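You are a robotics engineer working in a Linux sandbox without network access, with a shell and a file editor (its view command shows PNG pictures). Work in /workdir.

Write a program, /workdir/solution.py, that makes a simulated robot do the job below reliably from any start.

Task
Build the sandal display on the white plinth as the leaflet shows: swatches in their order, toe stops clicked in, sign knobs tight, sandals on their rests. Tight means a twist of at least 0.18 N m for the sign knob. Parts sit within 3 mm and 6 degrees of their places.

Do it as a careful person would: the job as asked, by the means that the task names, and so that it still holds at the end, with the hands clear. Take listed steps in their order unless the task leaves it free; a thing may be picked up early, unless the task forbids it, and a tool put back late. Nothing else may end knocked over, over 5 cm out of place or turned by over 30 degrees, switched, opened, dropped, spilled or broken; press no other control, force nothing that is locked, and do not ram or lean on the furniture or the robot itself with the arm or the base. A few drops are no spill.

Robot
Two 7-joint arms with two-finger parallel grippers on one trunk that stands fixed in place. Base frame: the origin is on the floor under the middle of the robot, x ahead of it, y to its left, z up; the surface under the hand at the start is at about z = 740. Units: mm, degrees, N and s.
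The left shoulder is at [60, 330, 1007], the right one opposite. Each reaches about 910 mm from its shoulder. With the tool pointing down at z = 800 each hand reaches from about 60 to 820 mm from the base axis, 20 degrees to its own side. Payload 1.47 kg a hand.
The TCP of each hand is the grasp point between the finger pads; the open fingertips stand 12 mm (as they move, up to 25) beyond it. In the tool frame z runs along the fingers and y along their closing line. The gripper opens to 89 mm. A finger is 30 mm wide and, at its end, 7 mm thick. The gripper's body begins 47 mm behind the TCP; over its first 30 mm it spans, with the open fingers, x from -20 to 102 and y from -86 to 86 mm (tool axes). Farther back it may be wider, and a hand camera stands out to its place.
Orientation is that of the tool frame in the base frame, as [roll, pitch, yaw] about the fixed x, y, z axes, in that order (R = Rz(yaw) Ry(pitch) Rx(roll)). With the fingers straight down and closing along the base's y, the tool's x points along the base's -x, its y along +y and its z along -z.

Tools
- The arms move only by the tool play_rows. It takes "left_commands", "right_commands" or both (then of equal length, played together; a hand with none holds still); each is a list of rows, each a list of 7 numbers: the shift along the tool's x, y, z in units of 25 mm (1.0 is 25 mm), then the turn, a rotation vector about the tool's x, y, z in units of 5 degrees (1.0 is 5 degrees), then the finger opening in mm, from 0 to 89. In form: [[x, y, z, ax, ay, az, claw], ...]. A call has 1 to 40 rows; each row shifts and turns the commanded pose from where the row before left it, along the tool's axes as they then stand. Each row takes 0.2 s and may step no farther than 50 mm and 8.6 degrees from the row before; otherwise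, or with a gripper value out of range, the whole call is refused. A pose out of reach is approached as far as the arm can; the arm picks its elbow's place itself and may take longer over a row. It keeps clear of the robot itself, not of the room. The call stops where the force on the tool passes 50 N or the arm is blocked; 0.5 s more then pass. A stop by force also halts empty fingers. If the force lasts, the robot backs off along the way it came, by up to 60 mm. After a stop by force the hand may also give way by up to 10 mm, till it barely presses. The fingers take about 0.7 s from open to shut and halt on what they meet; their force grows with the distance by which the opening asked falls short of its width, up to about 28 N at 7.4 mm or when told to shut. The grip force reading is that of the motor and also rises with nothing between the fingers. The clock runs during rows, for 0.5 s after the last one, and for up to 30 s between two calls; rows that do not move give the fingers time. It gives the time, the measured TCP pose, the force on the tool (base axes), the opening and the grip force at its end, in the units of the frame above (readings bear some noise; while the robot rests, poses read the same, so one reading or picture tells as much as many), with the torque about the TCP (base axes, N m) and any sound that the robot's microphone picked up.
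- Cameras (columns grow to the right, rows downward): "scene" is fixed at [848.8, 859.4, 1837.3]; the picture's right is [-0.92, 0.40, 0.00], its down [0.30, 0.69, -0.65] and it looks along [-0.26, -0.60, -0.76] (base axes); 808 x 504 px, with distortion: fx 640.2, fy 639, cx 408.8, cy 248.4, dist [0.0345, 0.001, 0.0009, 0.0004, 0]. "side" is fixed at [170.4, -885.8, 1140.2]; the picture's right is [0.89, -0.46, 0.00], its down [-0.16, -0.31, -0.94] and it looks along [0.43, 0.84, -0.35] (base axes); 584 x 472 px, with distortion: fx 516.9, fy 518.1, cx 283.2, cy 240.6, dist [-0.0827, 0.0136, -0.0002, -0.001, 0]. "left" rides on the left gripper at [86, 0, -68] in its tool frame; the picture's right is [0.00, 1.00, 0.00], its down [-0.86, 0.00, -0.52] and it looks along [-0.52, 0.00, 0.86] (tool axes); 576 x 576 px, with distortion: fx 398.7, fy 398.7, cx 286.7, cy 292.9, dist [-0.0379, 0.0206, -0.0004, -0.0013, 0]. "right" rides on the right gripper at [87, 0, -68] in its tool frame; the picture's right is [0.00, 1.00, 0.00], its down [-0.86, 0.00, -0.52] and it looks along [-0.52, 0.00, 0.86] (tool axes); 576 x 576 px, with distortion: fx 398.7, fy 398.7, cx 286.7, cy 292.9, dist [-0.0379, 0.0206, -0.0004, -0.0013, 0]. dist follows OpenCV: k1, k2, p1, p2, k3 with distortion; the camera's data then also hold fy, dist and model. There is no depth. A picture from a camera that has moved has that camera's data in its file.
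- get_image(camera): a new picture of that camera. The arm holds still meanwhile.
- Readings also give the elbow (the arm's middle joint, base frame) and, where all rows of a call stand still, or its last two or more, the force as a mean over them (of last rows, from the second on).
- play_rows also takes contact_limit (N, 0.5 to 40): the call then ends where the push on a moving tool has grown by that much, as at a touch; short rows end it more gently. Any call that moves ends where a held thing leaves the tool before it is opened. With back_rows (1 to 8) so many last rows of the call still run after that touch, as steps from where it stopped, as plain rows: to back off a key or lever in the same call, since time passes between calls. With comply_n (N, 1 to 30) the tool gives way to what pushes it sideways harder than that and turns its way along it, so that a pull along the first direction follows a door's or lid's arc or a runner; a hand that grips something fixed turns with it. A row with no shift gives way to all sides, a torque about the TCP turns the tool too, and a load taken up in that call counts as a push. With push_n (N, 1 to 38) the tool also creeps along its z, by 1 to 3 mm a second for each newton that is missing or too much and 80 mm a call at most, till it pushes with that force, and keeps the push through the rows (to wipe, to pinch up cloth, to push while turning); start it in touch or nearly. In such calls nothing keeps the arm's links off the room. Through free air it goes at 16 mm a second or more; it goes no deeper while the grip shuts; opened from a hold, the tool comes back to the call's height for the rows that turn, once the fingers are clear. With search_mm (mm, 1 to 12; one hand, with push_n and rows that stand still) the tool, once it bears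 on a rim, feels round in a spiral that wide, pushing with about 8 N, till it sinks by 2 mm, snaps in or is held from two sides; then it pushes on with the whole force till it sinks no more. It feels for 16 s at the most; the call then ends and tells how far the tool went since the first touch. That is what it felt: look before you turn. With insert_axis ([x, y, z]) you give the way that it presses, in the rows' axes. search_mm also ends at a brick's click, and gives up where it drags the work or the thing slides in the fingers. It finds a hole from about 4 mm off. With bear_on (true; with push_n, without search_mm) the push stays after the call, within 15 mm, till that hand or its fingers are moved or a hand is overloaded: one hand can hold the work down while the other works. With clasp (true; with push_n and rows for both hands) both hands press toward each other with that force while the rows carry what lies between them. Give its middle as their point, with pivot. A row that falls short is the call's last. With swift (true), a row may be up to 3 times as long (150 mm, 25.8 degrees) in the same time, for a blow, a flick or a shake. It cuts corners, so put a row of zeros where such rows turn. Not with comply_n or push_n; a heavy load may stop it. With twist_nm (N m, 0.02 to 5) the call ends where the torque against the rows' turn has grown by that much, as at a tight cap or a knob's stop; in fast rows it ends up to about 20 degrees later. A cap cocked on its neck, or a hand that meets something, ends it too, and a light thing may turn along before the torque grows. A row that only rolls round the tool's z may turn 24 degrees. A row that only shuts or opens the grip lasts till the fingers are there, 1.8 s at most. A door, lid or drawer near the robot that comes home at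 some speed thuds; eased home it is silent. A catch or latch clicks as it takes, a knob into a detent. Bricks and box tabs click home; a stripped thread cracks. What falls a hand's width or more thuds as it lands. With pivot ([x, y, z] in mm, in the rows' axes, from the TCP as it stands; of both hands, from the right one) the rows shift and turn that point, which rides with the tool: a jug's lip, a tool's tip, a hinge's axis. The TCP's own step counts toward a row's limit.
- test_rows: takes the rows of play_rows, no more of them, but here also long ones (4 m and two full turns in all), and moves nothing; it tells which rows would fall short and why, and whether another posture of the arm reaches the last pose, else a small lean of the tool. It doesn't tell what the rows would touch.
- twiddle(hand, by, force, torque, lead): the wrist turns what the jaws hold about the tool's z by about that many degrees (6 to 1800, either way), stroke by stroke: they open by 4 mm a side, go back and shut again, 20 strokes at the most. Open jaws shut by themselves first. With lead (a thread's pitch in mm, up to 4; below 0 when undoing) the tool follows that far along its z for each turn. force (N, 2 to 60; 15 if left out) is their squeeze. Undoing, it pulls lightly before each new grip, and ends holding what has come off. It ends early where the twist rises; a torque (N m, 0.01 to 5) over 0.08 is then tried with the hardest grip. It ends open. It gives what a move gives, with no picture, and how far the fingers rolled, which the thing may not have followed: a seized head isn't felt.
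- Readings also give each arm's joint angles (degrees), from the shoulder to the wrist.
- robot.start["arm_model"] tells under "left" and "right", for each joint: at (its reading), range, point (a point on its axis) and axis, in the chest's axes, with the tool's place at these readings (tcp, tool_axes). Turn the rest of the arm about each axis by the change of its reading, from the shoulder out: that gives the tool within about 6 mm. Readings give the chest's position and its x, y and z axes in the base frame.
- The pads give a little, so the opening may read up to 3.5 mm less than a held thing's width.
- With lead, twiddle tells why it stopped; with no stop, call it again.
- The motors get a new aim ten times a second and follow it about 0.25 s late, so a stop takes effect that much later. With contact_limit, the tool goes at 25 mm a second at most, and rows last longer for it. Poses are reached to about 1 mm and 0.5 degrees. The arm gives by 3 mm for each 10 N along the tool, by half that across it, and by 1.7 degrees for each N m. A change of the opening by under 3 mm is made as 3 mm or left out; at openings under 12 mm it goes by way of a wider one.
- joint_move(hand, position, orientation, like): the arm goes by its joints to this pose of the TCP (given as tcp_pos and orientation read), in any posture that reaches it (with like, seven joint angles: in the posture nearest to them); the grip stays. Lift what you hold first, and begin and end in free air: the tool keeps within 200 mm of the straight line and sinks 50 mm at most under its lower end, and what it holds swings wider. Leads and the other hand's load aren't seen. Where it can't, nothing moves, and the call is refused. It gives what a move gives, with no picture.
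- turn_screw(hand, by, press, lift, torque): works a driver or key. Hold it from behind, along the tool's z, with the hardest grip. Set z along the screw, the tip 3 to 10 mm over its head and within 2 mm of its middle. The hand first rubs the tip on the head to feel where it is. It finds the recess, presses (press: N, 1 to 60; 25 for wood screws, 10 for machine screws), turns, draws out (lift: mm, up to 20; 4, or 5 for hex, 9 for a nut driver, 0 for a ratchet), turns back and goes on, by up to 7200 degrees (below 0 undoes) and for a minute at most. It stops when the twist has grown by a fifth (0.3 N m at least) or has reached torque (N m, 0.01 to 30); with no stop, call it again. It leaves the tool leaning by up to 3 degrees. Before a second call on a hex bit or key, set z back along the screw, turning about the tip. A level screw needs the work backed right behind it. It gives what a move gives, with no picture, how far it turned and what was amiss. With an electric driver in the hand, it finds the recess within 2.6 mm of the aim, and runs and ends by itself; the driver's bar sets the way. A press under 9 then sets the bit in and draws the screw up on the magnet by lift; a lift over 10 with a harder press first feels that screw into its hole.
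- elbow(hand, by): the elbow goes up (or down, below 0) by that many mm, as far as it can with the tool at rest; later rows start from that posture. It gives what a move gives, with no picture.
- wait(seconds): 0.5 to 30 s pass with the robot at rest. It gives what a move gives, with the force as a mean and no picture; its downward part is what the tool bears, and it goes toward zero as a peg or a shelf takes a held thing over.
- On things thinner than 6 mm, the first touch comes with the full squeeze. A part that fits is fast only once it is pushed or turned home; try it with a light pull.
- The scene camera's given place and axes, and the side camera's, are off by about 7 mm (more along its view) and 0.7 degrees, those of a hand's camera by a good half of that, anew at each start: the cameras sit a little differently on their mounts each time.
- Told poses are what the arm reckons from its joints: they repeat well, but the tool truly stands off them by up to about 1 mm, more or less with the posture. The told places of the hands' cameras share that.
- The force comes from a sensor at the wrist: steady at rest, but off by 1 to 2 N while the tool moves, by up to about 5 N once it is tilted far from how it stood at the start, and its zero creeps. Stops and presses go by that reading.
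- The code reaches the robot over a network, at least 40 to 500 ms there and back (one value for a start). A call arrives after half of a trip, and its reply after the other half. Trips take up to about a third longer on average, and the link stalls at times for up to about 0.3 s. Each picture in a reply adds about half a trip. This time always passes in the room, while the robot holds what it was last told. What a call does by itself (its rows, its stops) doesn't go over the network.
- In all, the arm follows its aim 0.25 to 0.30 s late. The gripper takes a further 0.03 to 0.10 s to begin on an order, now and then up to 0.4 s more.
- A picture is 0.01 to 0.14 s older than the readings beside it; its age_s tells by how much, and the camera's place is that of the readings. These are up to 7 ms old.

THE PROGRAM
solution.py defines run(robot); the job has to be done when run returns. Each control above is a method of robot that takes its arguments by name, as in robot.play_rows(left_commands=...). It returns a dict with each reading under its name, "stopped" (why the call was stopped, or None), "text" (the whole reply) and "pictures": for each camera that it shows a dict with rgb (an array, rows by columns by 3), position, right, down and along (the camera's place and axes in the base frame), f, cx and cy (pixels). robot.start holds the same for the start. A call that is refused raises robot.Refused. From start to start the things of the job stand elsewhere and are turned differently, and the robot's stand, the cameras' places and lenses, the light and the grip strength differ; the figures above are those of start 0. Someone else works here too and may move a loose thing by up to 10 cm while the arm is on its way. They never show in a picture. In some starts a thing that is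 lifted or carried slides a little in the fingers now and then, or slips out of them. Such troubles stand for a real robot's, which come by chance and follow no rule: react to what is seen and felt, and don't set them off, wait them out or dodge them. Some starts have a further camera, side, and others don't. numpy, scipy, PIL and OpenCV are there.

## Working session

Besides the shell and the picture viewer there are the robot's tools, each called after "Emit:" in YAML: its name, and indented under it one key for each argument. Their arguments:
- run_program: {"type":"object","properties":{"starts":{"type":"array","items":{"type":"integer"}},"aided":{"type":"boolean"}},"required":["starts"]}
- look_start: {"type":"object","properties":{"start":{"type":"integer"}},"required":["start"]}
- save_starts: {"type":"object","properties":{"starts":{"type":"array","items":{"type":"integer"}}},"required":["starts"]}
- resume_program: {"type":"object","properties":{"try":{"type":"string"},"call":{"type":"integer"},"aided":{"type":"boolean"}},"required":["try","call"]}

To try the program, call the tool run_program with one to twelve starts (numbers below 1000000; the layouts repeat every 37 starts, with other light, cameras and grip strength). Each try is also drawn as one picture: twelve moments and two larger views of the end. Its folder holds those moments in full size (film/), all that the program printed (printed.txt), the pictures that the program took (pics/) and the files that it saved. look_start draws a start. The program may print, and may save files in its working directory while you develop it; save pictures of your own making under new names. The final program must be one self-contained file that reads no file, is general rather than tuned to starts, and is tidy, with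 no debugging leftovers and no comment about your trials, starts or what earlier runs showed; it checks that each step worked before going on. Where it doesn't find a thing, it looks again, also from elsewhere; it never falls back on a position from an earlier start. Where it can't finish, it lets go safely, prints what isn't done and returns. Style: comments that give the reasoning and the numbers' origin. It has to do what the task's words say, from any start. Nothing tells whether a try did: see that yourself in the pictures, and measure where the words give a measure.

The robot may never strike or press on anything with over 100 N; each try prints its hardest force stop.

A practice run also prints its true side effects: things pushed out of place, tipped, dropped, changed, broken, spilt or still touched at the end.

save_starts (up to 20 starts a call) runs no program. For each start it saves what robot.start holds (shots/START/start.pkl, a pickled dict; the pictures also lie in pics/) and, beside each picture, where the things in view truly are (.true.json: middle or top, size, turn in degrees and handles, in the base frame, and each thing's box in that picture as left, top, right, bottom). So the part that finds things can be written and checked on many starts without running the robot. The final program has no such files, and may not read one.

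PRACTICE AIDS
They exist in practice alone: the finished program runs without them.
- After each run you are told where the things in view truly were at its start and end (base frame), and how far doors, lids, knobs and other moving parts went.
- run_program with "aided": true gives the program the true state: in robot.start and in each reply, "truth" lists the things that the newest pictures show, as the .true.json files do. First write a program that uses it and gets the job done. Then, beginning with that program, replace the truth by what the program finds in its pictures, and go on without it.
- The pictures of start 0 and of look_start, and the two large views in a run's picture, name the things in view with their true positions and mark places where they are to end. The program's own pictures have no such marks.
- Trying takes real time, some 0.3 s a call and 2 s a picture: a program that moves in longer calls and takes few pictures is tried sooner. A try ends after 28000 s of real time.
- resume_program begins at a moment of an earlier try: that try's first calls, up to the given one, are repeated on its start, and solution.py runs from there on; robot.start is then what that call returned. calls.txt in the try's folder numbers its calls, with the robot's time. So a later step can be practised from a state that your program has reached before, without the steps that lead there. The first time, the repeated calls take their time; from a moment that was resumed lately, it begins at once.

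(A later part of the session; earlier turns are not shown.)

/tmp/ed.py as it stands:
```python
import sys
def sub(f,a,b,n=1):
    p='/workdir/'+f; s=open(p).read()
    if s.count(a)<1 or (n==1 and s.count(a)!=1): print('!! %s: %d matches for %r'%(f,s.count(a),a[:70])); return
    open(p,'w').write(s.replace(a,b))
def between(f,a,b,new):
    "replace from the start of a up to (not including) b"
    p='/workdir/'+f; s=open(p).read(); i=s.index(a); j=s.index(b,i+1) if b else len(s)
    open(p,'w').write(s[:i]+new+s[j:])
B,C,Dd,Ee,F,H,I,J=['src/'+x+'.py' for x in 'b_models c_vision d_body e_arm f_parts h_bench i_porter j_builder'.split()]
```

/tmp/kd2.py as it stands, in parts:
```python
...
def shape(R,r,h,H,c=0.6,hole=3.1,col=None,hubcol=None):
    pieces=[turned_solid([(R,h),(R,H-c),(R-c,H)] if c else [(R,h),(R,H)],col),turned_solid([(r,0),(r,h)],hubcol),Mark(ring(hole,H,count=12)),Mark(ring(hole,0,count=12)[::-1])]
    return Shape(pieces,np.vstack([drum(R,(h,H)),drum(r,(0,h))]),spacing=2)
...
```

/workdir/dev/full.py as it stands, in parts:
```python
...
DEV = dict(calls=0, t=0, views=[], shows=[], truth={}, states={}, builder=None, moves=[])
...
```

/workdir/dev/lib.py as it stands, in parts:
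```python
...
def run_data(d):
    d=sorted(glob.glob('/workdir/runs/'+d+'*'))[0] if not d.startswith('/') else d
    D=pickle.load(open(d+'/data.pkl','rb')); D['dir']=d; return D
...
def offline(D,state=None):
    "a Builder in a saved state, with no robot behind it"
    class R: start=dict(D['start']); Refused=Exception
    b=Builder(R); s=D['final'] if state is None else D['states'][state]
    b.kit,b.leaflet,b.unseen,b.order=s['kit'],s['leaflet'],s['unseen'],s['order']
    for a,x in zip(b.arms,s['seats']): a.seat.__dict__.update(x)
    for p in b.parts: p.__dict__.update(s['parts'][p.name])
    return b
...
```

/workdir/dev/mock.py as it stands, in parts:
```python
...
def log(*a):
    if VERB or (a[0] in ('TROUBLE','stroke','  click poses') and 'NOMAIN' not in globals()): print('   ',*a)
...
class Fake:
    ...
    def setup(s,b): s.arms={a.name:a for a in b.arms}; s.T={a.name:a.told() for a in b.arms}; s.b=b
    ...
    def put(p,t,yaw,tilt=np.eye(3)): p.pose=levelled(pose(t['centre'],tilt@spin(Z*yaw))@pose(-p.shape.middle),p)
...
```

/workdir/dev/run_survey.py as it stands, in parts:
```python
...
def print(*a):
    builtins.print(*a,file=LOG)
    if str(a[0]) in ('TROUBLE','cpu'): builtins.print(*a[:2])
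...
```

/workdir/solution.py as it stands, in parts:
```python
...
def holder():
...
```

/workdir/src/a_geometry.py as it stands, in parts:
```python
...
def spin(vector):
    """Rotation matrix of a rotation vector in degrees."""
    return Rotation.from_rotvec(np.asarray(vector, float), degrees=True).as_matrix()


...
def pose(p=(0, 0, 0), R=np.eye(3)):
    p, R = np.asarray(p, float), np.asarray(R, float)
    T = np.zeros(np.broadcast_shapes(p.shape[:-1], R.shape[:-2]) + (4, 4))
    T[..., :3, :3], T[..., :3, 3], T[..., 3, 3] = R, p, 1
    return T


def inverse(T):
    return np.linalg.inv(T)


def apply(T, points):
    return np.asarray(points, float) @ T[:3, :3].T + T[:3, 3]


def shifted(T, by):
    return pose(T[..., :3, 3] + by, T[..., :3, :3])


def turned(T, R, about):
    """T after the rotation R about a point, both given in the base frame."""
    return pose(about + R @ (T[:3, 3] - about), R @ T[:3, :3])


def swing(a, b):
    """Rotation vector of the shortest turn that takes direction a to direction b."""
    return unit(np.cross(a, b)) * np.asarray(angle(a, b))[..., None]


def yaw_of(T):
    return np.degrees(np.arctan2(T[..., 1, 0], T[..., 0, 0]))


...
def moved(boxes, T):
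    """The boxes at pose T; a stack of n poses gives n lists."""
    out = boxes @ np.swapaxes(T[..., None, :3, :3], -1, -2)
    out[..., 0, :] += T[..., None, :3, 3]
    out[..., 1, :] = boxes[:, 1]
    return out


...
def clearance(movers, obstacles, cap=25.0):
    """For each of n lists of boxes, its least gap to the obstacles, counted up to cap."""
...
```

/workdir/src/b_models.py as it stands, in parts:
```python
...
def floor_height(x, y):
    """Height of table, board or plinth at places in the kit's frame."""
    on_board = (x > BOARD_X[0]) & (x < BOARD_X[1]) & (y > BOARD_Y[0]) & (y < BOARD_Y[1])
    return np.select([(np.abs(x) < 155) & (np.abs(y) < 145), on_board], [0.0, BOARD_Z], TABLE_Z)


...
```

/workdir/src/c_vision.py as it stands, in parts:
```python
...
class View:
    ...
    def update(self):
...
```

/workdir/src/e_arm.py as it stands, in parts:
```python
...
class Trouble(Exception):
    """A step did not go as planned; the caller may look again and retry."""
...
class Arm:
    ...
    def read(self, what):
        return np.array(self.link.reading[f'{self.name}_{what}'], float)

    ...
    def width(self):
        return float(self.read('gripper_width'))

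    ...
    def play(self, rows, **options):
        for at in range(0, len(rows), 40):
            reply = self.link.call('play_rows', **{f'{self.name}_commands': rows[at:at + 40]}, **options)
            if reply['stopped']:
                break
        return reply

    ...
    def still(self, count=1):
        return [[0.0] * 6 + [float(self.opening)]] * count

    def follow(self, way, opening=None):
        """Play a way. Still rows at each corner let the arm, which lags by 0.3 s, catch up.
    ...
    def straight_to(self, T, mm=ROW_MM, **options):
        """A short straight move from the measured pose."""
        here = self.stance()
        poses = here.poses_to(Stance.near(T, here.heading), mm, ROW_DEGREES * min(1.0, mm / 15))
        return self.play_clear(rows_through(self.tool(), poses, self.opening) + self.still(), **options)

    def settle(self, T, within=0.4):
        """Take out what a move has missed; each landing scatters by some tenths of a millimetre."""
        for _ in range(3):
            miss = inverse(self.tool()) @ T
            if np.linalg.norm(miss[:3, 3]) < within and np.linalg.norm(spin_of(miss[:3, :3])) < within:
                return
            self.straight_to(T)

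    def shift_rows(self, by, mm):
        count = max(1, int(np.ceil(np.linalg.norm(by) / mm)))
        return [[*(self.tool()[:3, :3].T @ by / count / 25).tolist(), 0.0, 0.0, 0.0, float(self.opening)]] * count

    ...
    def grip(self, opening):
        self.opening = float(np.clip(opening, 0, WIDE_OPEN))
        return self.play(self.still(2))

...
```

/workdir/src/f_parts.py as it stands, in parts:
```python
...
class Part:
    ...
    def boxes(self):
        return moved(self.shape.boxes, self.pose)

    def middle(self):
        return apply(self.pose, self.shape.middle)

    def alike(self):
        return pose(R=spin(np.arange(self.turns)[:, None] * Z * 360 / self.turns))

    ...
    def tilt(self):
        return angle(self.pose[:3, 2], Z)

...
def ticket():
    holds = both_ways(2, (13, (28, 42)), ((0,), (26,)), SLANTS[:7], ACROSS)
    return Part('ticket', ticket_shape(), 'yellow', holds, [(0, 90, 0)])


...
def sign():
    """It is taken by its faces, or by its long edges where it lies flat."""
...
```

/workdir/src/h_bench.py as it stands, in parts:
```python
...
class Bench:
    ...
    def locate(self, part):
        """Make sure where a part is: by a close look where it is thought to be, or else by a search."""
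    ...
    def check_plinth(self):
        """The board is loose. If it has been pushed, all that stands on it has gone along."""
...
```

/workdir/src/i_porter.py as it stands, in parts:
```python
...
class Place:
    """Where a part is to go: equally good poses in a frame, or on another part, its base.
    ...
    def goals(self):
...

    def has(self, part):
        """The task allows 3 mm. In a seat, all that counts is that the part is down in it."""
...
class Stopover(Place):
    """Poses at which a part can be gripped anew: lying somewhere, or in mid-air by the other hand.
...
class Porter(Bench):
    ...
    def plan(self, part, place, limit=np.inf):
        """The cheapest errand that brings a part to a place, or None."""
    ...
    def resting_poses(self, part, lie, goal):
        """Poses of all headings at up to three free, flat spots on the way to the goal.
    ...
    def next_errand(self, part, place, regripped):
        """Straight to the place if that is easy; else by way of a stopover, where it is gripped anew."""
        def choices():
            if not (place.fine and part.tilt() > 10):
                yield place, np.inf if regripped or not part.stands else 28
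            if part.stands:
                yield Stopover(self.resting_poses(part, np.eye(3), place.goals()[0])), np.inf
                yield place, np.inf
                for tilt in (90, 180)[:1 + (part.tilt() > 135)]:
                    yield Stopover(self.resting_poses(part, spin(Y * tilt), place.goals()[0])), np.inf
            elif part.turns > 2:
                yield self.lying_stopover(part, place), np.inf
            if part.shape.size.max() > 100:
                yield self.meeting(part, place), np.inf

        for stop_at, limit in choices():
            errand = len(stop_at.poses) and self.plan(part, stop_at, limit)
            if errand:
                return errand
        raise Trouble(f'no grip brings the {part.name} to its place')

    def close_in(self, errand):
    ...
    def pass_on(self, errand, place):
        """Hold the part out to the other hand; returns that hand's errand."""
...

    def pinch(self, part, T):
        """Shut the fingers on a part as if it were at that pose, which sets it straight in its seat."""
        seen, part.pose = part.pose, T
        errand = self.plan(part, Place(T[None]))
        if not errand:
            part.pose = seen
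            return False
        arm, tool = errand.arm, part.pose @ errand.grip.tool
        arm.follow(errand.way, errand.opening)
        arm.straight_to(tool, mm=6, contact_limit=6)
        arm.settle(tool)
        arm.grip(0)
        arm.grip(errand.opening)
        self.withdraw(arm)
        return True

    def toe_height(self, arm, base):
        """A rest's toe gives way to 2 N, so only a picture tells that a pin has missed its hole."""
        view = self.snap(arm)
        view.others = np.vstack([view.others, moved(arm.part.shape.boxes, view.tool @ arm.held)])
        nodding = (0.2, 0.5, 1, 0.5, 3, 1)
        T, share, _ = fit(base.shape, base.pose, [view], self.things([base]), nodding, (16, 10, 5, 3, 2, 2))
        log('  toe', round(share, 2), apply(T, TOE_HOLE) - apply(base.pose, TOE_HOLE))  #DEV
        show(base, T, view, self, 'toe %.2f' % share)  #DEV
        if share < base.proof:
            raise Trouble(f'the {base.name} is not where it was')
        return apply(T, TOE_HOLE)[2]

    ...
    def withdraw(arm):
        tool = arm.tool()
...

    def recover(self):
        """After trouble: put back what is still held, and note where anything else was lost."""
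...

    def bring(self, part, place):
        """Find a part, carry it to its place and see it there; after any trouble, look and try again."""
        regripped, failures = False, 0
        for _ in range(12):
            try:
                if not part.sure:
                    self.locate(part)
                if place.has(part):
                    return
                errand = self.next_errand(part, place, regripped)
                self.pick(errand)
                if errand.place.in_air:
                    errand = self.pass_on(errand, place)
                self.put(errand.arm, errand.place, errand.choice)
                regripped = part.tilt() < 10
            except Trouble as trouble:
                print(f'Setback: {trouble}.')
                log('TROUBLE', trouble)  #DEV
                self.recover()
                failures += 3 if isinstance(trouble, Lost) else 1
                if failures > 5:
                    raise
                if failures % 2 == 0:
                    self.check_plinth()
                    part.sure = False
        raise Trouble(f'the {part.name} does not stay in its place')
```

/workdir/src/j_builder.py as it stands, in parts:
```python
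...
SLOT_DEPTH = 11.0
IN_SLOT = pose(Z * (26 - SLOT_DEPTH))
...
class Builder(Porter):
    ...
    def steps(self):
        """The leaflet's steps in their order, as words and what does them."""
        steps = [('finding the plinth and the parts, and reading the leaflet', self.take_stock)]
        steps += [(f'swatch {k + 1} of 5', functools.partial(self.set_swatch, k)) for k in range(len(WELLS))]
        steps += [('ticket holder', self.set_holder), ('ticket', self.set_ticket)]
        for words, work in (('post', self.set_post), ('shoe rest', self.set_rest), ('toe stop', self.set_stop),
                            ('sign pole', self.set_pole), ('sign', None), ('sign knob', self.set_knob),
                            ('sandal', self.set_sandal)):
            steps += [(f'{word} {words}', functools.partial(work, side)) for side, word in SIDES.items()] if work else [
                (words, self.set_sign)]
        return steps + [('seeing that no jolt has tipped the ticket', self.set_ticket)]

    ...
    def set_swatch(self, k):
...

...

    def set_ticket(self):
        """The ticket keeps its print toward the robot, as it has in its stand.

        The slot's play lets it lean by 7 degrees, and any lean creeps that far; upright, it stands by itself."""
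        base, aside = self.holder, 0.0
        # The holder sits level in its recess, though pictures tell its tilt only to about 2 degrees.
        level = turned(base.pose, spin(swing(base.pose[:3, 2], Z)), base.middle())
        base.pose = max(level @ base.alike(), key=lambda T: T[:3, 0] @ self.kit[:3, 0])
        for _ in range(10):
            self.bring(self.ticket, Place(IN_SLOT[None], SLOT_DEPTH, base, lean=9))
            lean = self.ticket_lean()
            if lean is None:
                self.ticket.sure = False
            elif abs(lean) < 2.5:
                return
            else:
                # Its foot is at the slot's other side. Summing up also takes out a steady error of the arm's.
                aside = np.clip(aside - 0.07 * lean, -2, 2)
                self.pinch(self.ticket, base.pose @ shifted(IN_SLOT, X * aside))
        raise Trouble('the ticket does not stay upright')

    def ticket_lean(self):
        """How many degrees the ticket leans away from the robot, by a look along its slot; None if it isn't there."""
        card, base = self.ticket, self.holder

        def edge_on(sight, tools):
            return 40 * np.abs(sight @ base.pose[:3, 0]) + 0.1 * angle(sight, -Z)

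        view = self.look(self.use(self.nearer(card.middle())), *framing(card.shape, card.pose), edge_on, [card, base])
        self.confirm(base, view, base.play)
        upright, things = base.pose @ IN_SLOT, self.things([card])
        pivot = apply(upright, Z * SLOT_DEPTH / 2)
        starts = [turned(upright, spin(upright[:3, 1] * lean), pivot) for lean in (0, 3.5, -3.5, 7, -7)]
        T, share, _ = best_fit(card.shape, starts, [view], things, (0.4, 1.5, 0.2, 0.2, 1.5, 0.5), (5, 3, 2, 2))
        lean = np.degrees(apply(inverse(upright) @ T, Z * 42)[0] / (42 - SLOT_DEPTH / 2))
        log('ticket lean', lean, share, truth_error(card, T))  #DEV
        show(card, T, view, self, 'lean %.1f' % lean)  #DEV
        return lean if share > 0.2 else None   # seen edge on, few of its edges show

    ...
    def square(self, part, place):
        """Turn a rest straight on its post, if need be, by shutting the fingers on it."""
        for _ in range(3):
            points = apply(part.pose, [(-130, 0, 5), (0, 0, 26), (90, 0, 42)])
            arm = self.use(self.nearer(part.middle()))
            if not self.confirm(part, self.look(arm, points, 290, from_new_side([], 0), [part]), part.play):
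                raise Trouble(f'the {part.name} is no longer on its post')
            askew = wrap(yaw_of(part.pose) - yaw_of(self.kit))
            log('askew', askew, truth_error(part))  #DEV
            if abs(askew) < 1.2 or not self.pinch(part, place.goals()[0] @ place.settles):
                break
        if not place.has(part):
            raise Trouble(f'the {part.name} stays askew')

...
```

```bash
cd /workdir; for r in runs/03[789]_* runs/041_*; do echo -n "$(basename $r): "; grep -E "ticket lean|===== 21" $r/log.txt | sed -E 's/.*ticket lean ([-0-9.]+) .*tilt [0-9]+\/([0-9]+).*/\1(\2)/; s/.*=====.*/|/' | tr '\n' ' '; grep -E "plan ticket (left|right)" $r/log.txt | sed -E 's/.*plan ticket (.).*\] ([0-9]+) open.*headings ([-0-9]+) ([-0-9]+).*/\1\2:\4/' | tr '\n' ' '; echo; done; cat > /tmp/t1.py <<'E'
exec(open('/workdir/dev/lib.py').read())
D=run_data('041_start336')
for c,n,a,r in D['moves']:
    if 400<c<=452:
        rows=np.array(a.get('right_commands',[[0]*7])); print(c,len(rows),rows[:,:6].sum(0).round(2),rows[-1,6],{k:v for k,v in a.items() if 'comm' not in k},r['right_tcp_pos'],r['right_orientation'],(r['stopped'] or '')[:20])
E
python /tmp/t1.py; sed -n 1,200p src/e_arm.py
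```

```text
037_start299: 6.48(7) 2.62(2) 6.37(7) 4.14(4) -0.05(0) | -0.71(0) r30:138 r0:-89 r0:-90 r0:-89 r0:-90 
037_start301: 1.03(0) | 1.11(0) l20:-110 
037_start302: -2.05(2) | -2.11(2) l0:-90 
037_start304: 0.25(0) | 0.41(0) l0:-90 
037_start305: -4.6(5) -3.21(3) -0.69(0) | -0.56(0) l0:90 l0:90 l0:90 
037_start306: 1.27(0) | 1.15(0) l0:90 
037_start308: -0.31(0) l30:-128 
037_start310: 0.57(0) | 0.7(0) l0:90 
037_start312: 0.86(0) | 0.87(0) l0:90 
038_start315: -0.89(0) | -0.93(0) r20:116 
038_start317: 0.41(0) | -0.01(0) l0:-90 
038_start318: -0.54(0) | -0.53(0) l10:-99 
038_start319: -1.81(1) | -1.73(1) r20:116 
038_start320: -0.79(0) | -0.79(0) l0:-90 
038_start321: -4.6(5) 0.49(0) | 0.35(0) l0:90 l0:90 
038_start322: -4.63(7) -4.49(7) -4.65(7) -4.26(6) -4.51(7) -3.29(5) -4.65(7) -4.75(7) -4.58(7) -4.61(7) l0:91 r0:-91 r0:-91 r0:-91 r0:-91 r0:-91 r0:-91 r0:-91 r0:-91 r0:-91 r0:-91 
038_start323: 4.64(5) -6.09(6) 4.43(4) -0.32(0) | -0.22(0) l0:-90 r0:-90 r0:-90 r0:-90 
038_start324: -0.35(0) | -0.38(0) r30:-46 
039_start322: 3.8(3) 5.44(6) -0.71(0) l0:90 r0:-90 r0:-90 
041_start326: -0.29(0) | -0.04(0) l0:90 l0:-90 
041_start332: 
041_start336: -4.53(4) -6.09(7) -2.79(2) 4.55(4) -4.59(5) 6.63(7) -3.34(3) 5.57(5) -3.11(3) -4.28(5) r30:137 r0:90 r0:-90 r0:-90 r0:-90 r0:-90 r0:-90 r0:-90 r0:-90 r0:-90 r0:-90 
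041_start340: 2.83(2) -4.41(4) -0.36(0) | -1.06(0) l0:-90 r0:-90 r0:-90 
041_start341: -2.65(2) 1.12(0) | -6.05(7) 4.52(4) -0.9(0) l0:-90 l0:-89 r20:115 r20:115 
041_start342: -3.38(3) -5.06(5) 6.11(7) -3.94(4) 6.01(7) 2.14(3) | 6.33(7) -0.45(0) l0:90 l0:90 l0:90 l0:90 l0:90 l0:90 r10:100 
041_start343: 3.55(3) -0.72(0) | -0.45(0) l0:90 r0:-90 
041_start344: -0.82(0) | -0.32(0) r30:-49 
404 6 [ 0.83 -0.14  0.45 -0.08 -4.04  0.77] 18.0 {} [366.3, -120.1, 867.6] [-179.9, 0.1, -89.8] 
405 9 [ 0.    0.03  1.82 -0.02  0.02  0.  ] 18.0 {'contact_limit': 6} [364.8, -119.4, 822.2] [-179.9, 0.1, -89.8] 
406 2 [ 0.03 -0.03  0.01 -0.02  0.02  0.  ] 18.0 {} [365.6, -120.3, 822.5] [-179.9, 0.1, -89.8] 
407 2 [-0.01  0.    0.02 -0.02  0.02  0.  ] 18.0 {} [365.6, -120.3, 821.2] [-179.9, 0.1, -89.8] 
408 2 [-0.01  0.   -0.03 -0.02  0.02  0.  ] 18.0 {} [365.8, -120.1, 822.2] [179.8, -0.4, -89.8] 
409 2 [0. 0. 0. 0. 0. 0.] 0.0 {} [365.5, -120.1, 822.3] [179.7, -0.4, -89.8] 
410 2 [0. 0. 0. 0. 0. 0.] 18.0 {} [365.5, -120.1, 822.3] [179.7, -0.4, -89.8] 
411 4 [-0.  -0.  -1.8  0.  -0.  -0. ] 18.0 {} [366.0, -119.9, 867.4] [179.7, -0.4, -89.8] 
413 6 [-0.88  0.05 -0.37  0.18  3.92 -0.67] 89.0 {} [364.9, -97.3, 873.8] [179.8, -19.8, -86.8] 
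417 6 [ 0.83 -0.01  0.47 -0.07 -3.96  0.6 ] 18.0 {} [365.4, -120.3, 867.0] [-179.9, -0.1, -89.5] 
418 9 [-0.01 -0.02  1.8  -0.02 -0.02  0.06] 18.0 {'contact_limit': 6} [366.6, -120.0, 822.4] [-179.8, 0.2, -90.0] 
419 2 [ 0.01  0.03  0.01 -0.04  0.04 -0.04] 18.0 {} [365.6, -119.9, 822.6] [-179.9, -0.1, -89.7] 
420 2 [ 0.01 -0.01  0.02 -0.02 -0.02  0.02] 18.0 {} [366.9, -119.4, 821.4] [-179.9, 0.0, -89.7] 
421 2 [ 0.03  0.04 -0.03 -0.02  0.    0.02] 18.0 {} [365.8, -120.9, 822.4] [-179.9, -0.1, -89.7] 
422 2 [0. 0. 0. 0. 0. 0.] 0.0 {} [365.4, -120.7, 822.5] [179.6, 0.2, -89.7] 
423 2 [0. 0. 0. 0. 0. 0.] 18.0 {} [365.6, -120.8, 822.1] [179.8, 0.1, -90.0] 
424 4 [-0.   0.  -1.8 -0.  -0.   0. ] 18.0 {} [365.6, -120.7, 867.7] [179.8, 0.1, -90.0] 
426 6 [-0.91  0.02 -0.36  0.16  4.02 -0.71] 89.0 {} [364.6, -96.9, 873.1] [179.7, -20.0, -86.3] 
430 6 [ 0.85  0.01  0.45 -0.06 -4.    0.67] 18.0 {} [365.6, -120.0, 867.2] [-179.7, -0.3, -89.8] 
431 9 [ 0.    0.01  1.81 -0.06 -0.06 -0.01] 18.0 {'contact_limit': 6} [365.0, -120.2, 822.3] [-179.9, 0.3, -89.7] 
432 2 [-0.   -0.02  0.01 -0.02  0.06  0.01] 18.0 {} [366.5, -119.8, 822.5] [179.9, -0.1, -89.7] 
433 2 [ 0.01  0.04  0.02  0.02 -0.02  0.01] 18.0 {} [365.0, -120.4, 821.5] [179.8, -0.1, -89.7] 
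434 2 [-0.01 -0.02 -0.02  0.04 -0.02  0.01] 18.0 {} [365.2, -120.4, 822.1] [-179.9, 0.3, -89.7] 
435 2 [0. 0. 0. 0. 0. 0.] 0.0 {} [365.0, -120.2, 822.1] [-180.0, 0.3, -89.7] 
436 2 [0. 0. 0. 0. 0. 0.] 18.0 {} [365.6, -120.7, 822.3] [-179.9, 0.3, -89.7] 
437 4 [ 0.   0.  -1.8 -0.   0.  -0. ] 18.0 {} [365.2, -120.4, 867.4] [-179.9, 0.3, -89.7] 
439 6 [-0.9   0.02 -0.37  0.09  4.06 -0.67] 89.0 {} [364.5, -96.9, 873.9] [-179.7, -20.1, -86.5] 
443 6 [ 0.84 -0.01  0.48 -0.17 -4.02  0.66] 18.0 {} [365.3, -120.7, 866.7] [179.7, -0.3, -89.7] 
444 9 [-0.03 -0.03  1.79  0.06 -0.06  0.01] 18.0 {'contact_limit': 6} [366.2, -119.7, 822.4] [-180.0, 0.0, -89.7] 
445 2 [ 0.02  0.01  0.01 -0.    0.    0.01] 18.0 {} [366.3, -119.8, 821.5] [-180.0, 0.0, -89.7] 
446 2 [ 0.01  0.02 -0.02 -0.    0.    0.01] 18.0 {} [365.9, -120.5, 822.6] [-180.0, 0.0, -89.7] 
447 2 [-0.01  0.    0.02 -0.    0.    0.01] 18.0 {} [365.8, -119.0, 821.8] [-180.0, 0.0, -89.7] 
448 2 [0. 0. 0. 0. 0. 0.] 0.0 {} [365.4, -119.0, 821.8] [179.9, 0.0, -89.7] 
449 2 [0. 0. 0. 0. 0. 0.] 18.0 {} [365.9, -119.4, 822.1] [-179.8, 0.4, -89.7] 
450 4 [ 0.  -0.  -1.8 -0.   0.  -0. ] 18.0 {} [366.2, -120.3, 867.0] [-179.8, 0.4, -89.7] 
452 6 [-0.9   0.05 -0.38  0.07  4.08 -0.66] 89.0 {} [364.0, -96.7, 873.7] [180.0, -20.0, -86.4] 
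# ----------------------------------------------------------------------------------------------
# Moving. Ways are planned round the known things and put to test_rows before they are played.
# ----------------------------------------------------------------------------------------------

ROW_MM, ROW_DEGREES = 48.0, 8.3        # just under the 50 mm and 8.6 degrees that a row may take
WIDE_OPEN = 89.0
AT_EASE = np.array([-46.0, -25, 0, 117, 0, 86, 0])     # either arm's joints, with the hand out to its own side


class Trouble(Exception):
    """A step did not go as planned; the caller may look again and retry."""


class Lost(Trouble):
    """A part was not found anywhere on the table."""


class Stance:
    """A tool pose as position, tilt and a heading that is not wrapped, so that it tells the way round."""

    def __init__(self, p, heading, tilt):
        self.p, self.heading, self.tilt = np.asarray(p, float), heading, tilt

    @staticmethod
    def near(T, heading):
        own, tilt = heading_and_tilt(T)
        return Stance(T[:3, 3], heading + wrap(own - heading), tilt)

    def at(self, p):
        return Stance(p, self.heading, self.tilt)

    def vector(self):
        """A degree counts as 3 mm: what it moves the hand's body, which lies some 170 mm behind the TCP."""
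        return np.r_[self.p, 3 * self.heading, 3 * self.tilt[:2]]

    @staticmethod
    def of(vector):
        return Stance(vector[:3], vector[3] / 3, np.r_[vector[4:] / 3, 0])

    def turn_to(self, other):
        """The most that the tool turns on the way; the two motions add up the more, the more it is tilted."""
        about, over = abs(other.heading - self.heading), np.linalg.norm(other.tilt - self.tilt)
        lean = np.radians(min(90, max(np.linalg.norm(self.tilt), np.linalg.norm(other.tilt))))
        return np.sqrt(about ** 2 + over ** 2 + 2 * about * over * np.sin(lean))

    def seconds_to(self, other):
        return 0.2 * max(np.linalg.norm(other.p - self.p) / ROW_MM, self.turn_to(other) / ROW_DEGREES)

    def poses_to(self, other, mm, degrees):
        """The poses on the straight way there, at most so far apart, without this one."""
        count = int(np.ceil(max(np.linalg.norm(other.p - self.p) / mm, self.turn_to(other) / degrees, 1)))
        t = np.arange(1, count + 1)[:, None] / count
        headings = self.heading + t[:, 0] * (other.heading - self.heading)
        tilts = self.tilt + t * (other.tilt - self.tilt)
        return pose(self.p + t * (other.p - self.p), spin(tilts) @ tool_axes(headings))


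def rows_through(start, poses, opening):
    steps = inverse(np.concatenate([[start], poses[:-1]])) @ poses
    return np.c_[steps[:, :3, 3] / 25, spin_of(steps[:, :3, :3]) / 5, np.full(len(steps), opening)].tolist()


class Link:
    """The calls to the robot, and its latest readings."""

    def __init__(self, robot):
        self.robot, self.reading, self.snaps = robot, dict(robot.start), 0

    def call(self, name, **arguments):
        try:
            reply = getattr(self.robot, name)(**arguments)
        except self.robot.Refused as refusal:
            raise Trouble(f'{name} was refused: {refusal}') from None
        self.reading.update(reply)
        self.snaps += 'heard: snap' in reply['text']
        trace(name, arguments, reply)  #DEV
        return reply


class Arm:
    def __init__(self, link, name, surroundings):
        self.link, self.name, self.side = link, name, 1 if name == 'left' else -1
        self.surroundings, start = surroundings, link.robot.start
        model = start['arm_model'][name]
        self.chain = Chain(model, pose(start['chest position'], np.transpose(start['chest axes'])))
        self.shoulder = self.chain.points[0]
        self.roll_sign = -np.sign(np.dot(model['axis'][6], model['tool_axes'][2]))
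        self.seat = Seat()
        self.opening = WIDE_OPEN
        self.part, self.held = None, None      # what it holds, and that part's pose in the tool frame
        self.span = 0.0                        # how wide that part is
        self.seats, self.fallback = [], None   # where it may slide to if it slips, and where it goes after trouble

    def read(self, what):
        return np.array(self.link.reading[f'{self.name}_{what}'], float)

    def told(self):
        turn = Rotation.from_euler('xyz', self.read('orientation'), degrees=True)
        return pose(self.read('tcp_pos'), turn.as_matrix())

    def tool(self):
        return shifted(self.told(), self.seat.offset)

    def width(self):
        return float(self.read('gripper_width'))

    def holds(self):
        """The opening reads up to 3.5 mm less than the width of a held thing."""
        return max(self.span - 4.0, 0.6) < self.width() < self.span + 2.0

    def bearing(self, p):
        return np.degrees(np.arctan2(p[..., 1] - self.shoulder[1], p[..., 0] - self.shoulder[0]))

    def stance(self):
        """The last joint tells which way round the hand has come to its heading."""
        T = self.tool()
        return Stance.near(T, self.bearing(T[:3, 3]) + self.roll_sign * self.read('joint angles')[6])

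    def stances(self, T):
        """The ways round to a pose: one, or two where the last joint comes near its ends."""
        roll, bearing = Posture(self.shoulder, T[None]).roll[0], self.bearing(T[:3, 3])
        rolls = [roll] + ([roll - 360 * np.sign(roll)] if abs(roll) > 165 else [])
        return [Stance.near(T, bearing + r) for r in rolls]

    def body(self, tool, hand, elbow=None):
        """The whole arm at a pose, with room to spare, for the other arm to keep clear of."""
        posture = Posture(self.shoulder, tool[None])
        elbow = posture.elbow if elbow is None else elbow[None]
        return np.vstack([moved(hand, tool), limb_boxes(self.shoulder[None], elbow, (70, 70)),
                          limb_boxes(elbow, posture.wrist, (78, 70))])

    def own_boxes(self):
        return self.body(self.tool(), hand_boxes(self.width()), self.read('elbow'))

    def hand(self):
        """The boxes of the hand as it is, with what it holds."""
        load = [moved(self.part.shape.boxes, self.held)] if self.part else []
        return np.vstack([hand_boxes(self.width())] + load)

    def room(self, poses, hand, obstacles):
        """Clearance and strain of the arm with these hand boxes at each of the poses."""
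        posture = Posture(self.shoulder, poses)
        boxes = np.concatenate([moved(hand, poses), posture.boxes()[:, None]], axis=1)
        return clearance(boxes, obstacles), posture.strain()

    def route(self, start, goal, leaving, arriving, obstacles):
        """The lowest free way: out of the one place, across, and into the other. None if there is none.

        leaving and arriving are the hand's boxes; the fingers may move after the way's first leg.
        Low ways keep a drop harmless. Across, 12 mm of room allow for corners that the arm cuts."""
        def free(a, b, need=12.0, hand=arriving):
            gaps, strain = self.room(a.poses_to(b, 15, 5), hand, obstacles)
            return gaps.min() >= need and np.isfinite(strain).all()

        def exits(end, height, hand):
            rise = height - end.p[2]
            if rise < 1:
                return [end]
            here = end.poses_to(end, 1, 1)
            need = min(4.0, self.room(here, hand, obstacles)[0][0] - 0.5)
            inward = unit((self.shoulder - end.p) * (1, 1, 0))
            ways = [Z, here[0, :3, 2] / min(here[0, 2, 2], -0.4), Z + 0.6 * inward, Z + 1.5 * inward]
            tops = (end.at(end.p + rise * way) for way in ways)
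            return [top for top in tops if free(end, top, need, hand)][:2]

        if self.room(start.poses_to(start, 1, 1), arriving, obstacles)[0][0] > 4 and free(start, goal):
            return [start, start, goal]
        base = max(start.p[2], goal.p[2])
        for height in base + np.array([0, 20, 45, 75, 110, 150, 200, 260, 320]):
            entries = exits(goal, height, arriving)
            for a in exits(start, height, leaving) if entries else ():
                if self.room(a.poses_to(a, 1, 1), arriving, obstacles)[0][0] < 4:
                    continue
                for b in entries:
                    if free(a, b):
                        return [start, a, b, goal]
                    middle = (a.p + b.p) / 2
                    middle[:2] = self.shoulder[:2] + 420 * unit((middle - self.shoulder)[:2])
                    via = Stance(middle, (a.heading + b.heading) / 2, (a.tilt + b.tilt) / 2)
                    if free(a, via) and free(via, b):
                        return [start, a, via, b, goal]
        return None

    def detour(self, start, goal, leaving, arriving, obstacles, tries):
        """A way where the plain ones are blocked: two random trees grow from its ends till they meet."""
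        ends = np.array([start.vector(), goal.vector()])
        tight, strain = np.stack([self.room(end.poses_to(end, 1, 1), hand, obstacles)
                                  for end, hand in ((start, leaving), (goal, arriving))], axis=1)
        if np.isinf(strain[1]):
            return None

        def advance(a, b):
            """The last free point on the straight way from a to b. The room asked for grows away from the ends."""
            poses = Stance.of(a).poses_to(Stance.of(b), 10, 3.5)
            points = np.linspace(a, b, len(poses) + 1)
            need = np.minimum(9, tight - 0.7 + 0.1 * np.linalg.norm(points[1:] - ends[:, None], axis=2)).min(0)
            gaps, strain = self.room(poses, leaving if (a == ends[0]).all() else arriving, obstacles)
            return points[np.cumprod((gaps >= need) & np.isfinite(strain)).sum()]

        def grow(tree, toward):
```

```bash
cd /workdir; sed -n 222,361p src/e_arm.py; cat mk.sh; cat > /tmp/u1.py <<'E'
exec(open('/workdir/dev/lib.py').read())
import time
D=run_data('041_start332'); b=offline(D)
r=b.rests[-1]; t=time.time()
P=b.resting_poses(r,r.lies[0],r.pose); print(len(P),time.time()-t)
for T in P[::3]: print(apply(inverse(b.kit)@T,r.shape.middle),yaw_of(T))
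E
python /tmp/u1.py
```

```text
                while way[-1] is not points[-1]:               # leave out every corner that can be cut
                    at = next(i for i, point in enumerate(points) if point is way[-1])
                    way.append(next((point for point in points[:at + 1:-1] if (advance(way[-1], point) == point).all()),
                                    points[at + 1]))
                return [Stance.of(point) for point in way]
        return None

    def reaches(self, way):
        """Whether the arm can follow these stances, the first of which is its present one."""
        for mm, degrees in ((150, 25), (300, 50)):
            poses = np.concatenate([a.poses_to(b, mm, degrees) for a, b in zip(way, way[1:]) if a is not b])
            if len(poses) <= 40:
                break
        rows = rows_through(self.tool(), poses, self.opening)
        try:
            reply = self.link.robot.test_rows(**{f'{self.name}_commands': rows})
        except self.link.robot.Refused:
            return False
        return 'fall short' not in reply['text']

    def play(self, rows, **options):
        for at in range(0, len(rows), 40):
            reply = self.link.call('play_rows', **{f'{self.name}_commands': rows[at:at + 40]}, **options)
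            if reply['stopped']:
                break
        return reply

    def play_clear(self, rows, **options):
        """Ways are planned for a raised elbow. Where it would have sunk so far that the forearm comes
        near something, stop and raise it; the forearm's box has some 8 mm to spare."""
        for room in (3, -8, -8, -8):
            gaps = clearance(self.chain.forearms(self.read('joint angles'), rows)[:, None], self.surroundings())
            tight = np.nonzero(gaps[1:] < min(room, gaps[0] - 1))[0]
            if not len(tight):
                return self.play(rows, **options)
            log('  forearm', self.name, gaps.round().astype(int).tolist())  #DEV
            free, rows = rows[:max(tight[0] - 1, 0)], rows[max(tight[0] - 1, 0):]
            if free and self.play(free + [[0.0] * 6 + free[-1][6:]] * 2, **options)['stopped']:
                return self.link.reading
            self.raise_elbow(0)
        raise Trouble(f'the {self.name} forearm would meet something')

    def still(self, count=1):
        return [[0.0] * 6 + [float(self.opening)]] * count

    def follow(self, way, opening=None):
        """Play a way. Still rows at each corner let the arm, which lags by 0.3 s, catch up.

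        The arm swings its elbow round as the hand turns, so long turns pause to raise it again."""
        rows, last, turn = [], self.tool(), 0.0
        for leg, (a, b) in enumerate(zip(way, way[1:])):
            if leg == 1 and opening not in (None, self.opening):
                self.opening = opening
                rows += self.still()
            if a.seconds_to(b) < 1e-4:
                continue
            poses = a.poses_to(b, ROW_MM, ROW_DEGREES)
            for piece in np.array_split(poses, max(1, int(np.ceil(a.turn_to(b) / 130)))):
                rows += rows_through(last, piece, self.opening) + self.still(2)
                last, turn = piece[-1], turn + a.turn_to(b) * len(piece) / len(poses)
                if turn > 50:
                    self.play_to(rows, last)
                    self.raise_elbow()
                    rows, turn = [], 0.0
        if rows:
            self.play_to(rows, last)

    def play_to(self, rows, T):
        stopped = self.play_clear(rows)['stopped']
        if stopped or np.linalg.norm((self.tool() - T)[:3, 3]) > 15:
            raise Trouble(f"the {self.name} arm did not get there: {stopped or 'it fell short'}")

    def twisted(self):
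        """Rows turn the joints as little as they can, so in time the wrist or the shoulder may come to
        stand flipped. It then soon meets its end, and only a move by the joints turns it back."""
        return np.abs(self.read('joint angles')[[0, 2, 4]]).max() > 125

    def untwist(self, obstacles):
        """Turn all joints evenly to an easy posture, if that way is free; short legs keep the arm to it.

        Halfway the hand would sink, so the elbow may be straightened there by some degrees."""
        share = np.linspace(0, 1, 21)[:, None]
        for straighter in (0, 20, 35):
            angles = (1 - share) * self.read('joint angles') + share * AT_EASE
            angles[:, 3] -= straighter * np.sin(np.pi * share[:, 0])
            points, axes, tools = map(np.array, zip(*map(self.chain.at, angles)))
            forearms = forearm_boxes(points[:, 3], points[:, 5], axes[:, 5])[:, None]
            gaps = clearance(np.concatenate([moved(self.hand(), tools), forearms], axis=1), obstacles, 40)
            log('untwist', self.name, angles[0].round(), straighter, gaps.min().round())  #DEV
            if gaps.min() > 35 and not self.part:
                break
        else:
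            return
        for joints, tool in zip(angles[4::4], tools[4::4]):
            turn = Rotation.from_matrix(tool[:3, :3]).as_euler('xyz', degrees=True)
            with contextlib.suppress(Trouble):         # a leg is refused where the arm would meet the trunk
                self.link.call('joint_move', hand=self.name, position=tool[:3, 3].tolist(), orientation=turn.tolist(),
                               like=joints.tolist())
                continue
            return

    def raise_elbow(self, slack=20):
        sunk = Posture(self.shoulder, self.tool()[None]).elbow[0, 2] - self.read('elbow')[2]
        if sunk > slack:
            self.link.call('elbow', hand=self.name, by=float(max(sunk, 5)))

    def straight_to(self, T, mm=ROW_MM, **options):
        """A short straight move from the measured pose."""
        here = self.stance()
        poses = here.poses_to(Stance.near(T, here.heading), mm, ROW_DEGREES * min(1.0, mm / 15))
        return self.play_clear(rows_through(self.tool(), poses, self.opening) + self.still(), **options)

    def settle(self, T, within=0.4):
        """Take out what a move has missed; each landing scatters by some tenths of a millimetre."""
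        for _ in range(3):
            miss = inverse(self.tool()) @ T
            if np.linalg.norm(miss[:3, 3]) < within and np.linalg.norm(spin_of(miss[:3, :3])) < within:
                return
            self.straight_to(T)

    def shift_rows(self, by, mm):
        count = max(1, int(np.ceil(np.linalg.norm(by) / mm)))
        return [[*(self.tool()[:3, :3].T @ by / count / 25).tolist(), 0.0, 0.0, 0.0, float(self.opening)]] * count

    def shift(self, by, mm=ROW_MM, **options):
        """Shift the commanded pose, in base axes."""
        return self.play(self.shift_rows(np.asarray(by, float), mm), **options)

    def press(self, direction, newtons, **options):
        axis = self.tool()[:3, :3].T @ direction
        return self.play(self.still(4), push_n=newtons, insert_axis=axis.tolist(), **options)

    def grip(self, opening):
        self.opening = float(np.clip(opening, 0, WIDE_OPEN))
        return self.play(self.still(2))

    def view(self):
        reply = self.link.call('get_image', camera=self.name)
        return View(reply['pictures'][self.name], self.told(), self.width(), self.seat)

#!/bin/bash
# mk.sh            final build (no #DEV lines)
# mk.sh dev [last [run-folder step]]   development build
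cd /workdir
if [ "$1" = dev ]; then
  cat src/[0a-y]_*.py dev/full.py > solution.py
  [ -n "$2" ] && [ "$2" != all ] && echo "LAST = $2" >> solution.py
  [ -n "$3" ] && python - "$3" "$4" <<'PY'
import pickle,sys,zlib,base64
D=pickle.load(open('runs/%s/data.pkl'%sys.argv[1],'rb')); k=int(sys.argv[2]); s=D['states'][k]
open('solution.py','a').write('RESUME = %r\n'%base64.b64encode(zlib.compress(pickle.dumps((k,s,D['start'])))).decode())
print('resume at call',s['call'])
PY
else
  cat src/[0a-z]_*.py | grep -v '#DEV$' > solution.py
fi
python -m py_compile solution.py && wc -l solution.py
24 0.13904929161071777
[-15.    -0.    25.74] 0.013459892052777346
[ 255.   -375.      0.74] 60.01297067731542
[ 270.   -375.      0.74] 105.01299470730095
[ 255.   -375.      0.74] -104.98576341818352
[ 315.   -405.      0.74] 30.013160684669316
[ 300.   -420.      0.74] 120.01308810173761
[ 315.   -405.      0.74] -149.98597909715372
[ 300.   -420.      0.74] -59.985930704034544
```

```bash
cd /workdir; cat > /tmp/e1.py <<'E'
exec(open('/tmp/ed.py').read())
between(I,"    def pinch(self, part, T):","    def toe_height(",'''    def straddle(self, part, T, up=0.0):
        """Bring open fingers to both sides of a part, as if it were at that pose. Returns their arm, or None."""
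        seen, part.pose = part.pose, T
        errand = self.plan(part, Place(T[None]))
        if not errand:
            part.pose = seen
            return None
        arm, tool = errand.arm, shifted(part.pose @ errand.grip.tool, Z * up)
        arm.follow(errand.way, errand.opening)
        arm.straight_to(tool, mm=6, contact_limit=6)
        arm.settle(tool)
        return arm

''')
sub(J,"""            if abs(askew) < 1.2 or not self.pinch(part, place.goals()[0] @ place.settles):
                break
""","""            arm = abs(askew) > 1.2 and self.straddle(part, place.goals()[0] @ place.settles)
            if not arm:
                break
            for opening in (0, arm.opening):
                arm.grip(opening)
            self.withdraw(arm)
""")
between(J,"    def set_ticket(self):","    def ticket_lean(",'''    def set_ticket(self, last=False):
        """The ticket keeps its print toward the robot, as it has in its stand.

        The slot's play lets it lean by 7 degrees, and any lean creeps that far; upright, it stands by itself.
        Later jolts may tip it again, so it is seen to once more at the end, and only then must it stay."""
        base, aside = self.holder, 0.0
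        # The holder sits level in its recess, though pictures tell its tilt only to about 2 degrees.
        level = turned(base.pose, spin(swing(base.pose[:3, 2], Z)), base.middle())
        base.pose = max(level @ base.alike(), key=lambda T: T[:3, 0] @ self.kit[:3, 0])
        for attempt in range(14 if last else 4):
            self.bring(self.ticket, Place(IN_SLOT[None], SLOT_DEPTH, base, lean=9))
            lean = self.ticket_lean()
            if lean is None:
                self.ticket.sure = False
            elif abs(lean) < 2:
                return
            else:
                # A push that fell short or went too far shows a steady error of the arm's, which this sums up.
                aside = np.clip(aside - 0.6 * np.sign(lean) * bool(attempt), -2.5, 2.5)
                self.nudge_ticket(base.pose @ shifted(IN_SLOT, X * aside), -np.sign(lean))
        if last:
            raise Trouble('the ticket does not stay upright')

    def nudge_ticket(self, upright, way):
        """Tip the ticket upright, slowly, with one pad near its top edge; a pinch would flick it over on opening.

        It stands on its 2 mm foot if its top comes to within 1.5 mm of a place 0.3 mm past the slot's middle."""
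        arm, push = self.straddle(self.ticket, upright, 9), way * upright[:3, 0]
        if arm:
            arm.play(arm.shift_rows(push * (arm.width() / 2 - 1 + 0.3), 0.7) + arm.still(3) + arm.shift_rows(-4 * push, 2))
            self.withdraw(arm)

''')
sub(J,"return steps + [('seeing that no jolt has tipped the ticket', self.set_ticket)]","return steps + [('seeing that no jolt has tipped the ticket', functools.partial(self.set_ticket, last=True))]")
sub(I,"""        \"\"\"Straight to the place if that is easy; else by way of a stopover, where it is gripped anew.\"\"\"""","""        \"\"\"Straight to the place if that is easy; else by way of a stopover, where it is gripped anew. Or None.\"\"\"""")
sub(I,"""            if errand:
                return errand
        raise Trouble(f'no grip brings the {part.name} to its place')
""","""            if errand:
                return errand
        return None
""")
between(I,"    def bring(self, part, place):",None,'''    def lay_aside(self, part):
        """No grip gets at a part: if a rest or a sandal that still waits on the board hangs over it, lay that aside.

        Returns that one and the place that it came from."""
        for cover in self.parts:
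            if (cover is not part and cover.pose is not None and cover.turns == 1 and cover.shape.size.max() > 100
                    and floor_height(*apply(inverse(self.kit), cover.middle())[:2]) < 0
                    and clearance(moved(part.shape.boxes, shifted(part.pose, Z * 15))[None], cover.boxes())[0] < 20):
                self.locate(cover)
                spots = self.resting_poses(cover, cover.lies[0], cover.pose)
                errand = len(spots) and self.plan(cover, Stopover(spots))
                if errand:
                    self.pick(errand)
                    source = errand.arm.fallback[0]
                    self.put(errand.arm, errand.place, errand.choice)
                    return cover, source
        raise Trouble(f'no grip brings the {part.name} to its place')

    def bring(self, part, place):
        """Find a part, carry it to its place and see it there; after any trouble, look and try again."""
        regripped, failures, aside = False, 0, []
        for _ in range(12):
            try:
                if not part.sure:
                    self.locate(part)
                if place.has(part):
                    break
                errand = self.next_errand(part, place, regripped)
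                if not errand:
                    aside.append(self.lay_aside(part))
                    continue
                self.pick(errand)
                if errand.place.in_air:
                    errand = self.pass_on(errand, place)
                self.put(errand.arm, errand.place, errand.choice)
                regripped = part.tilt() < 10
            except Trouble as trouble:
                print(f'Setback: {trouble}.')
                log('TROUBLE', trouble)  #DEV
                self.recover()
                failures += 3 if isinstance(trouble, Lost) else 1
                if failures > 5:
                    raise
                if failures % 2 == 0:
                    self.check_plinth()
                    part.sure = False
        else:
            raise Trouble(f'the {part.name} does not stay in its place')
        for cover, source in aside[::-1]:
            with contextlib.suppress(Trouble):         # it can also be fetched from where it lies when its turn comes
                self.bring(cover, source)
''')
E
python /tmp/e1.py; grep -n "pinch" src/*.py; cat > /tmp/u2.py <<'E'
NOMAIN=1
exec(open('/workdir/dev/mock.py').read())
D=run_data('041_start332'); s=D['final']
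for xy in ((64.8,-336.7),(50,-325),(80,-320)):
    f=Fake(36); b=Builder(f); f.setup(b)
    b.kit,b.leaflet,b.unseen,b.order=s['kit'],s['leaflet'],s['unseen'],s['order']
    for p in b.parts: p.__dict__.update(s['parts'][p.name])
    b.swatches['blue'].pose=b.kit@pose((*xy,-16))
    pk=b.pick
    def pick(e): print('pick',e.part.name,e.arm.name,type(e.place).__name__,e.place.depth,apply(inverse(b.kit)@e.place.goals()[e.choice],e.part.shape.middle),round(time.time()-t0)); pk(e)
    b.pick=pick; t0=time.time()
    b.set_swatch(0)
E
timeout 200 python /tmp/u2.py
```

```text
src/j_builder.py:100:        """Tip the ticket upright, slowly, with one pad near its top edge; a pinch would flick it over on opening.
pick right shoe rest right Stopover 0.0 [-15.    -0.    25.74] 21
pick blue swatch right Place 8.0 [ 59.   122.4    3.95] 23
pick right shoe rest right Place 13.0 [ -31.22 -325.     16.28] 23
pick right shoe rest right Stopover 0.0 [-15.    -0.    25.74] 22
pick blue swatch right Place 8.0 [ 59.   122.4    3.95] 24
pick right shoe rest right Place 13.0 [ -31.22 -325.     16.28] 24
pick blue swatch right Stopover 0.0 [-45.     0.    11.95] 14
pick blue swatch right Place 8.0 [ 59.   122.4    3.95] 17
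```

```bash
cd /workdir; ./mk.sh dev 8; cat >> solution.py <<'E'
_set_ticket = Builder.set_ticket
def topple_test(self, last=False):
    _set_ticket(self, True)
    for k in range(5):
        way = (1, -1, -1, 1, 1)[k]
        log('TOPPLE', way)
        self.nudge_ticket(self.holder.pose @ shifted(IN_SLOT, X * 3.2 * way), way)
        _set_ticket(self, True)
Builder.set_ticket = topple_test
E
python -m py_compile solution.py
```

```text
3174 solution.py
```

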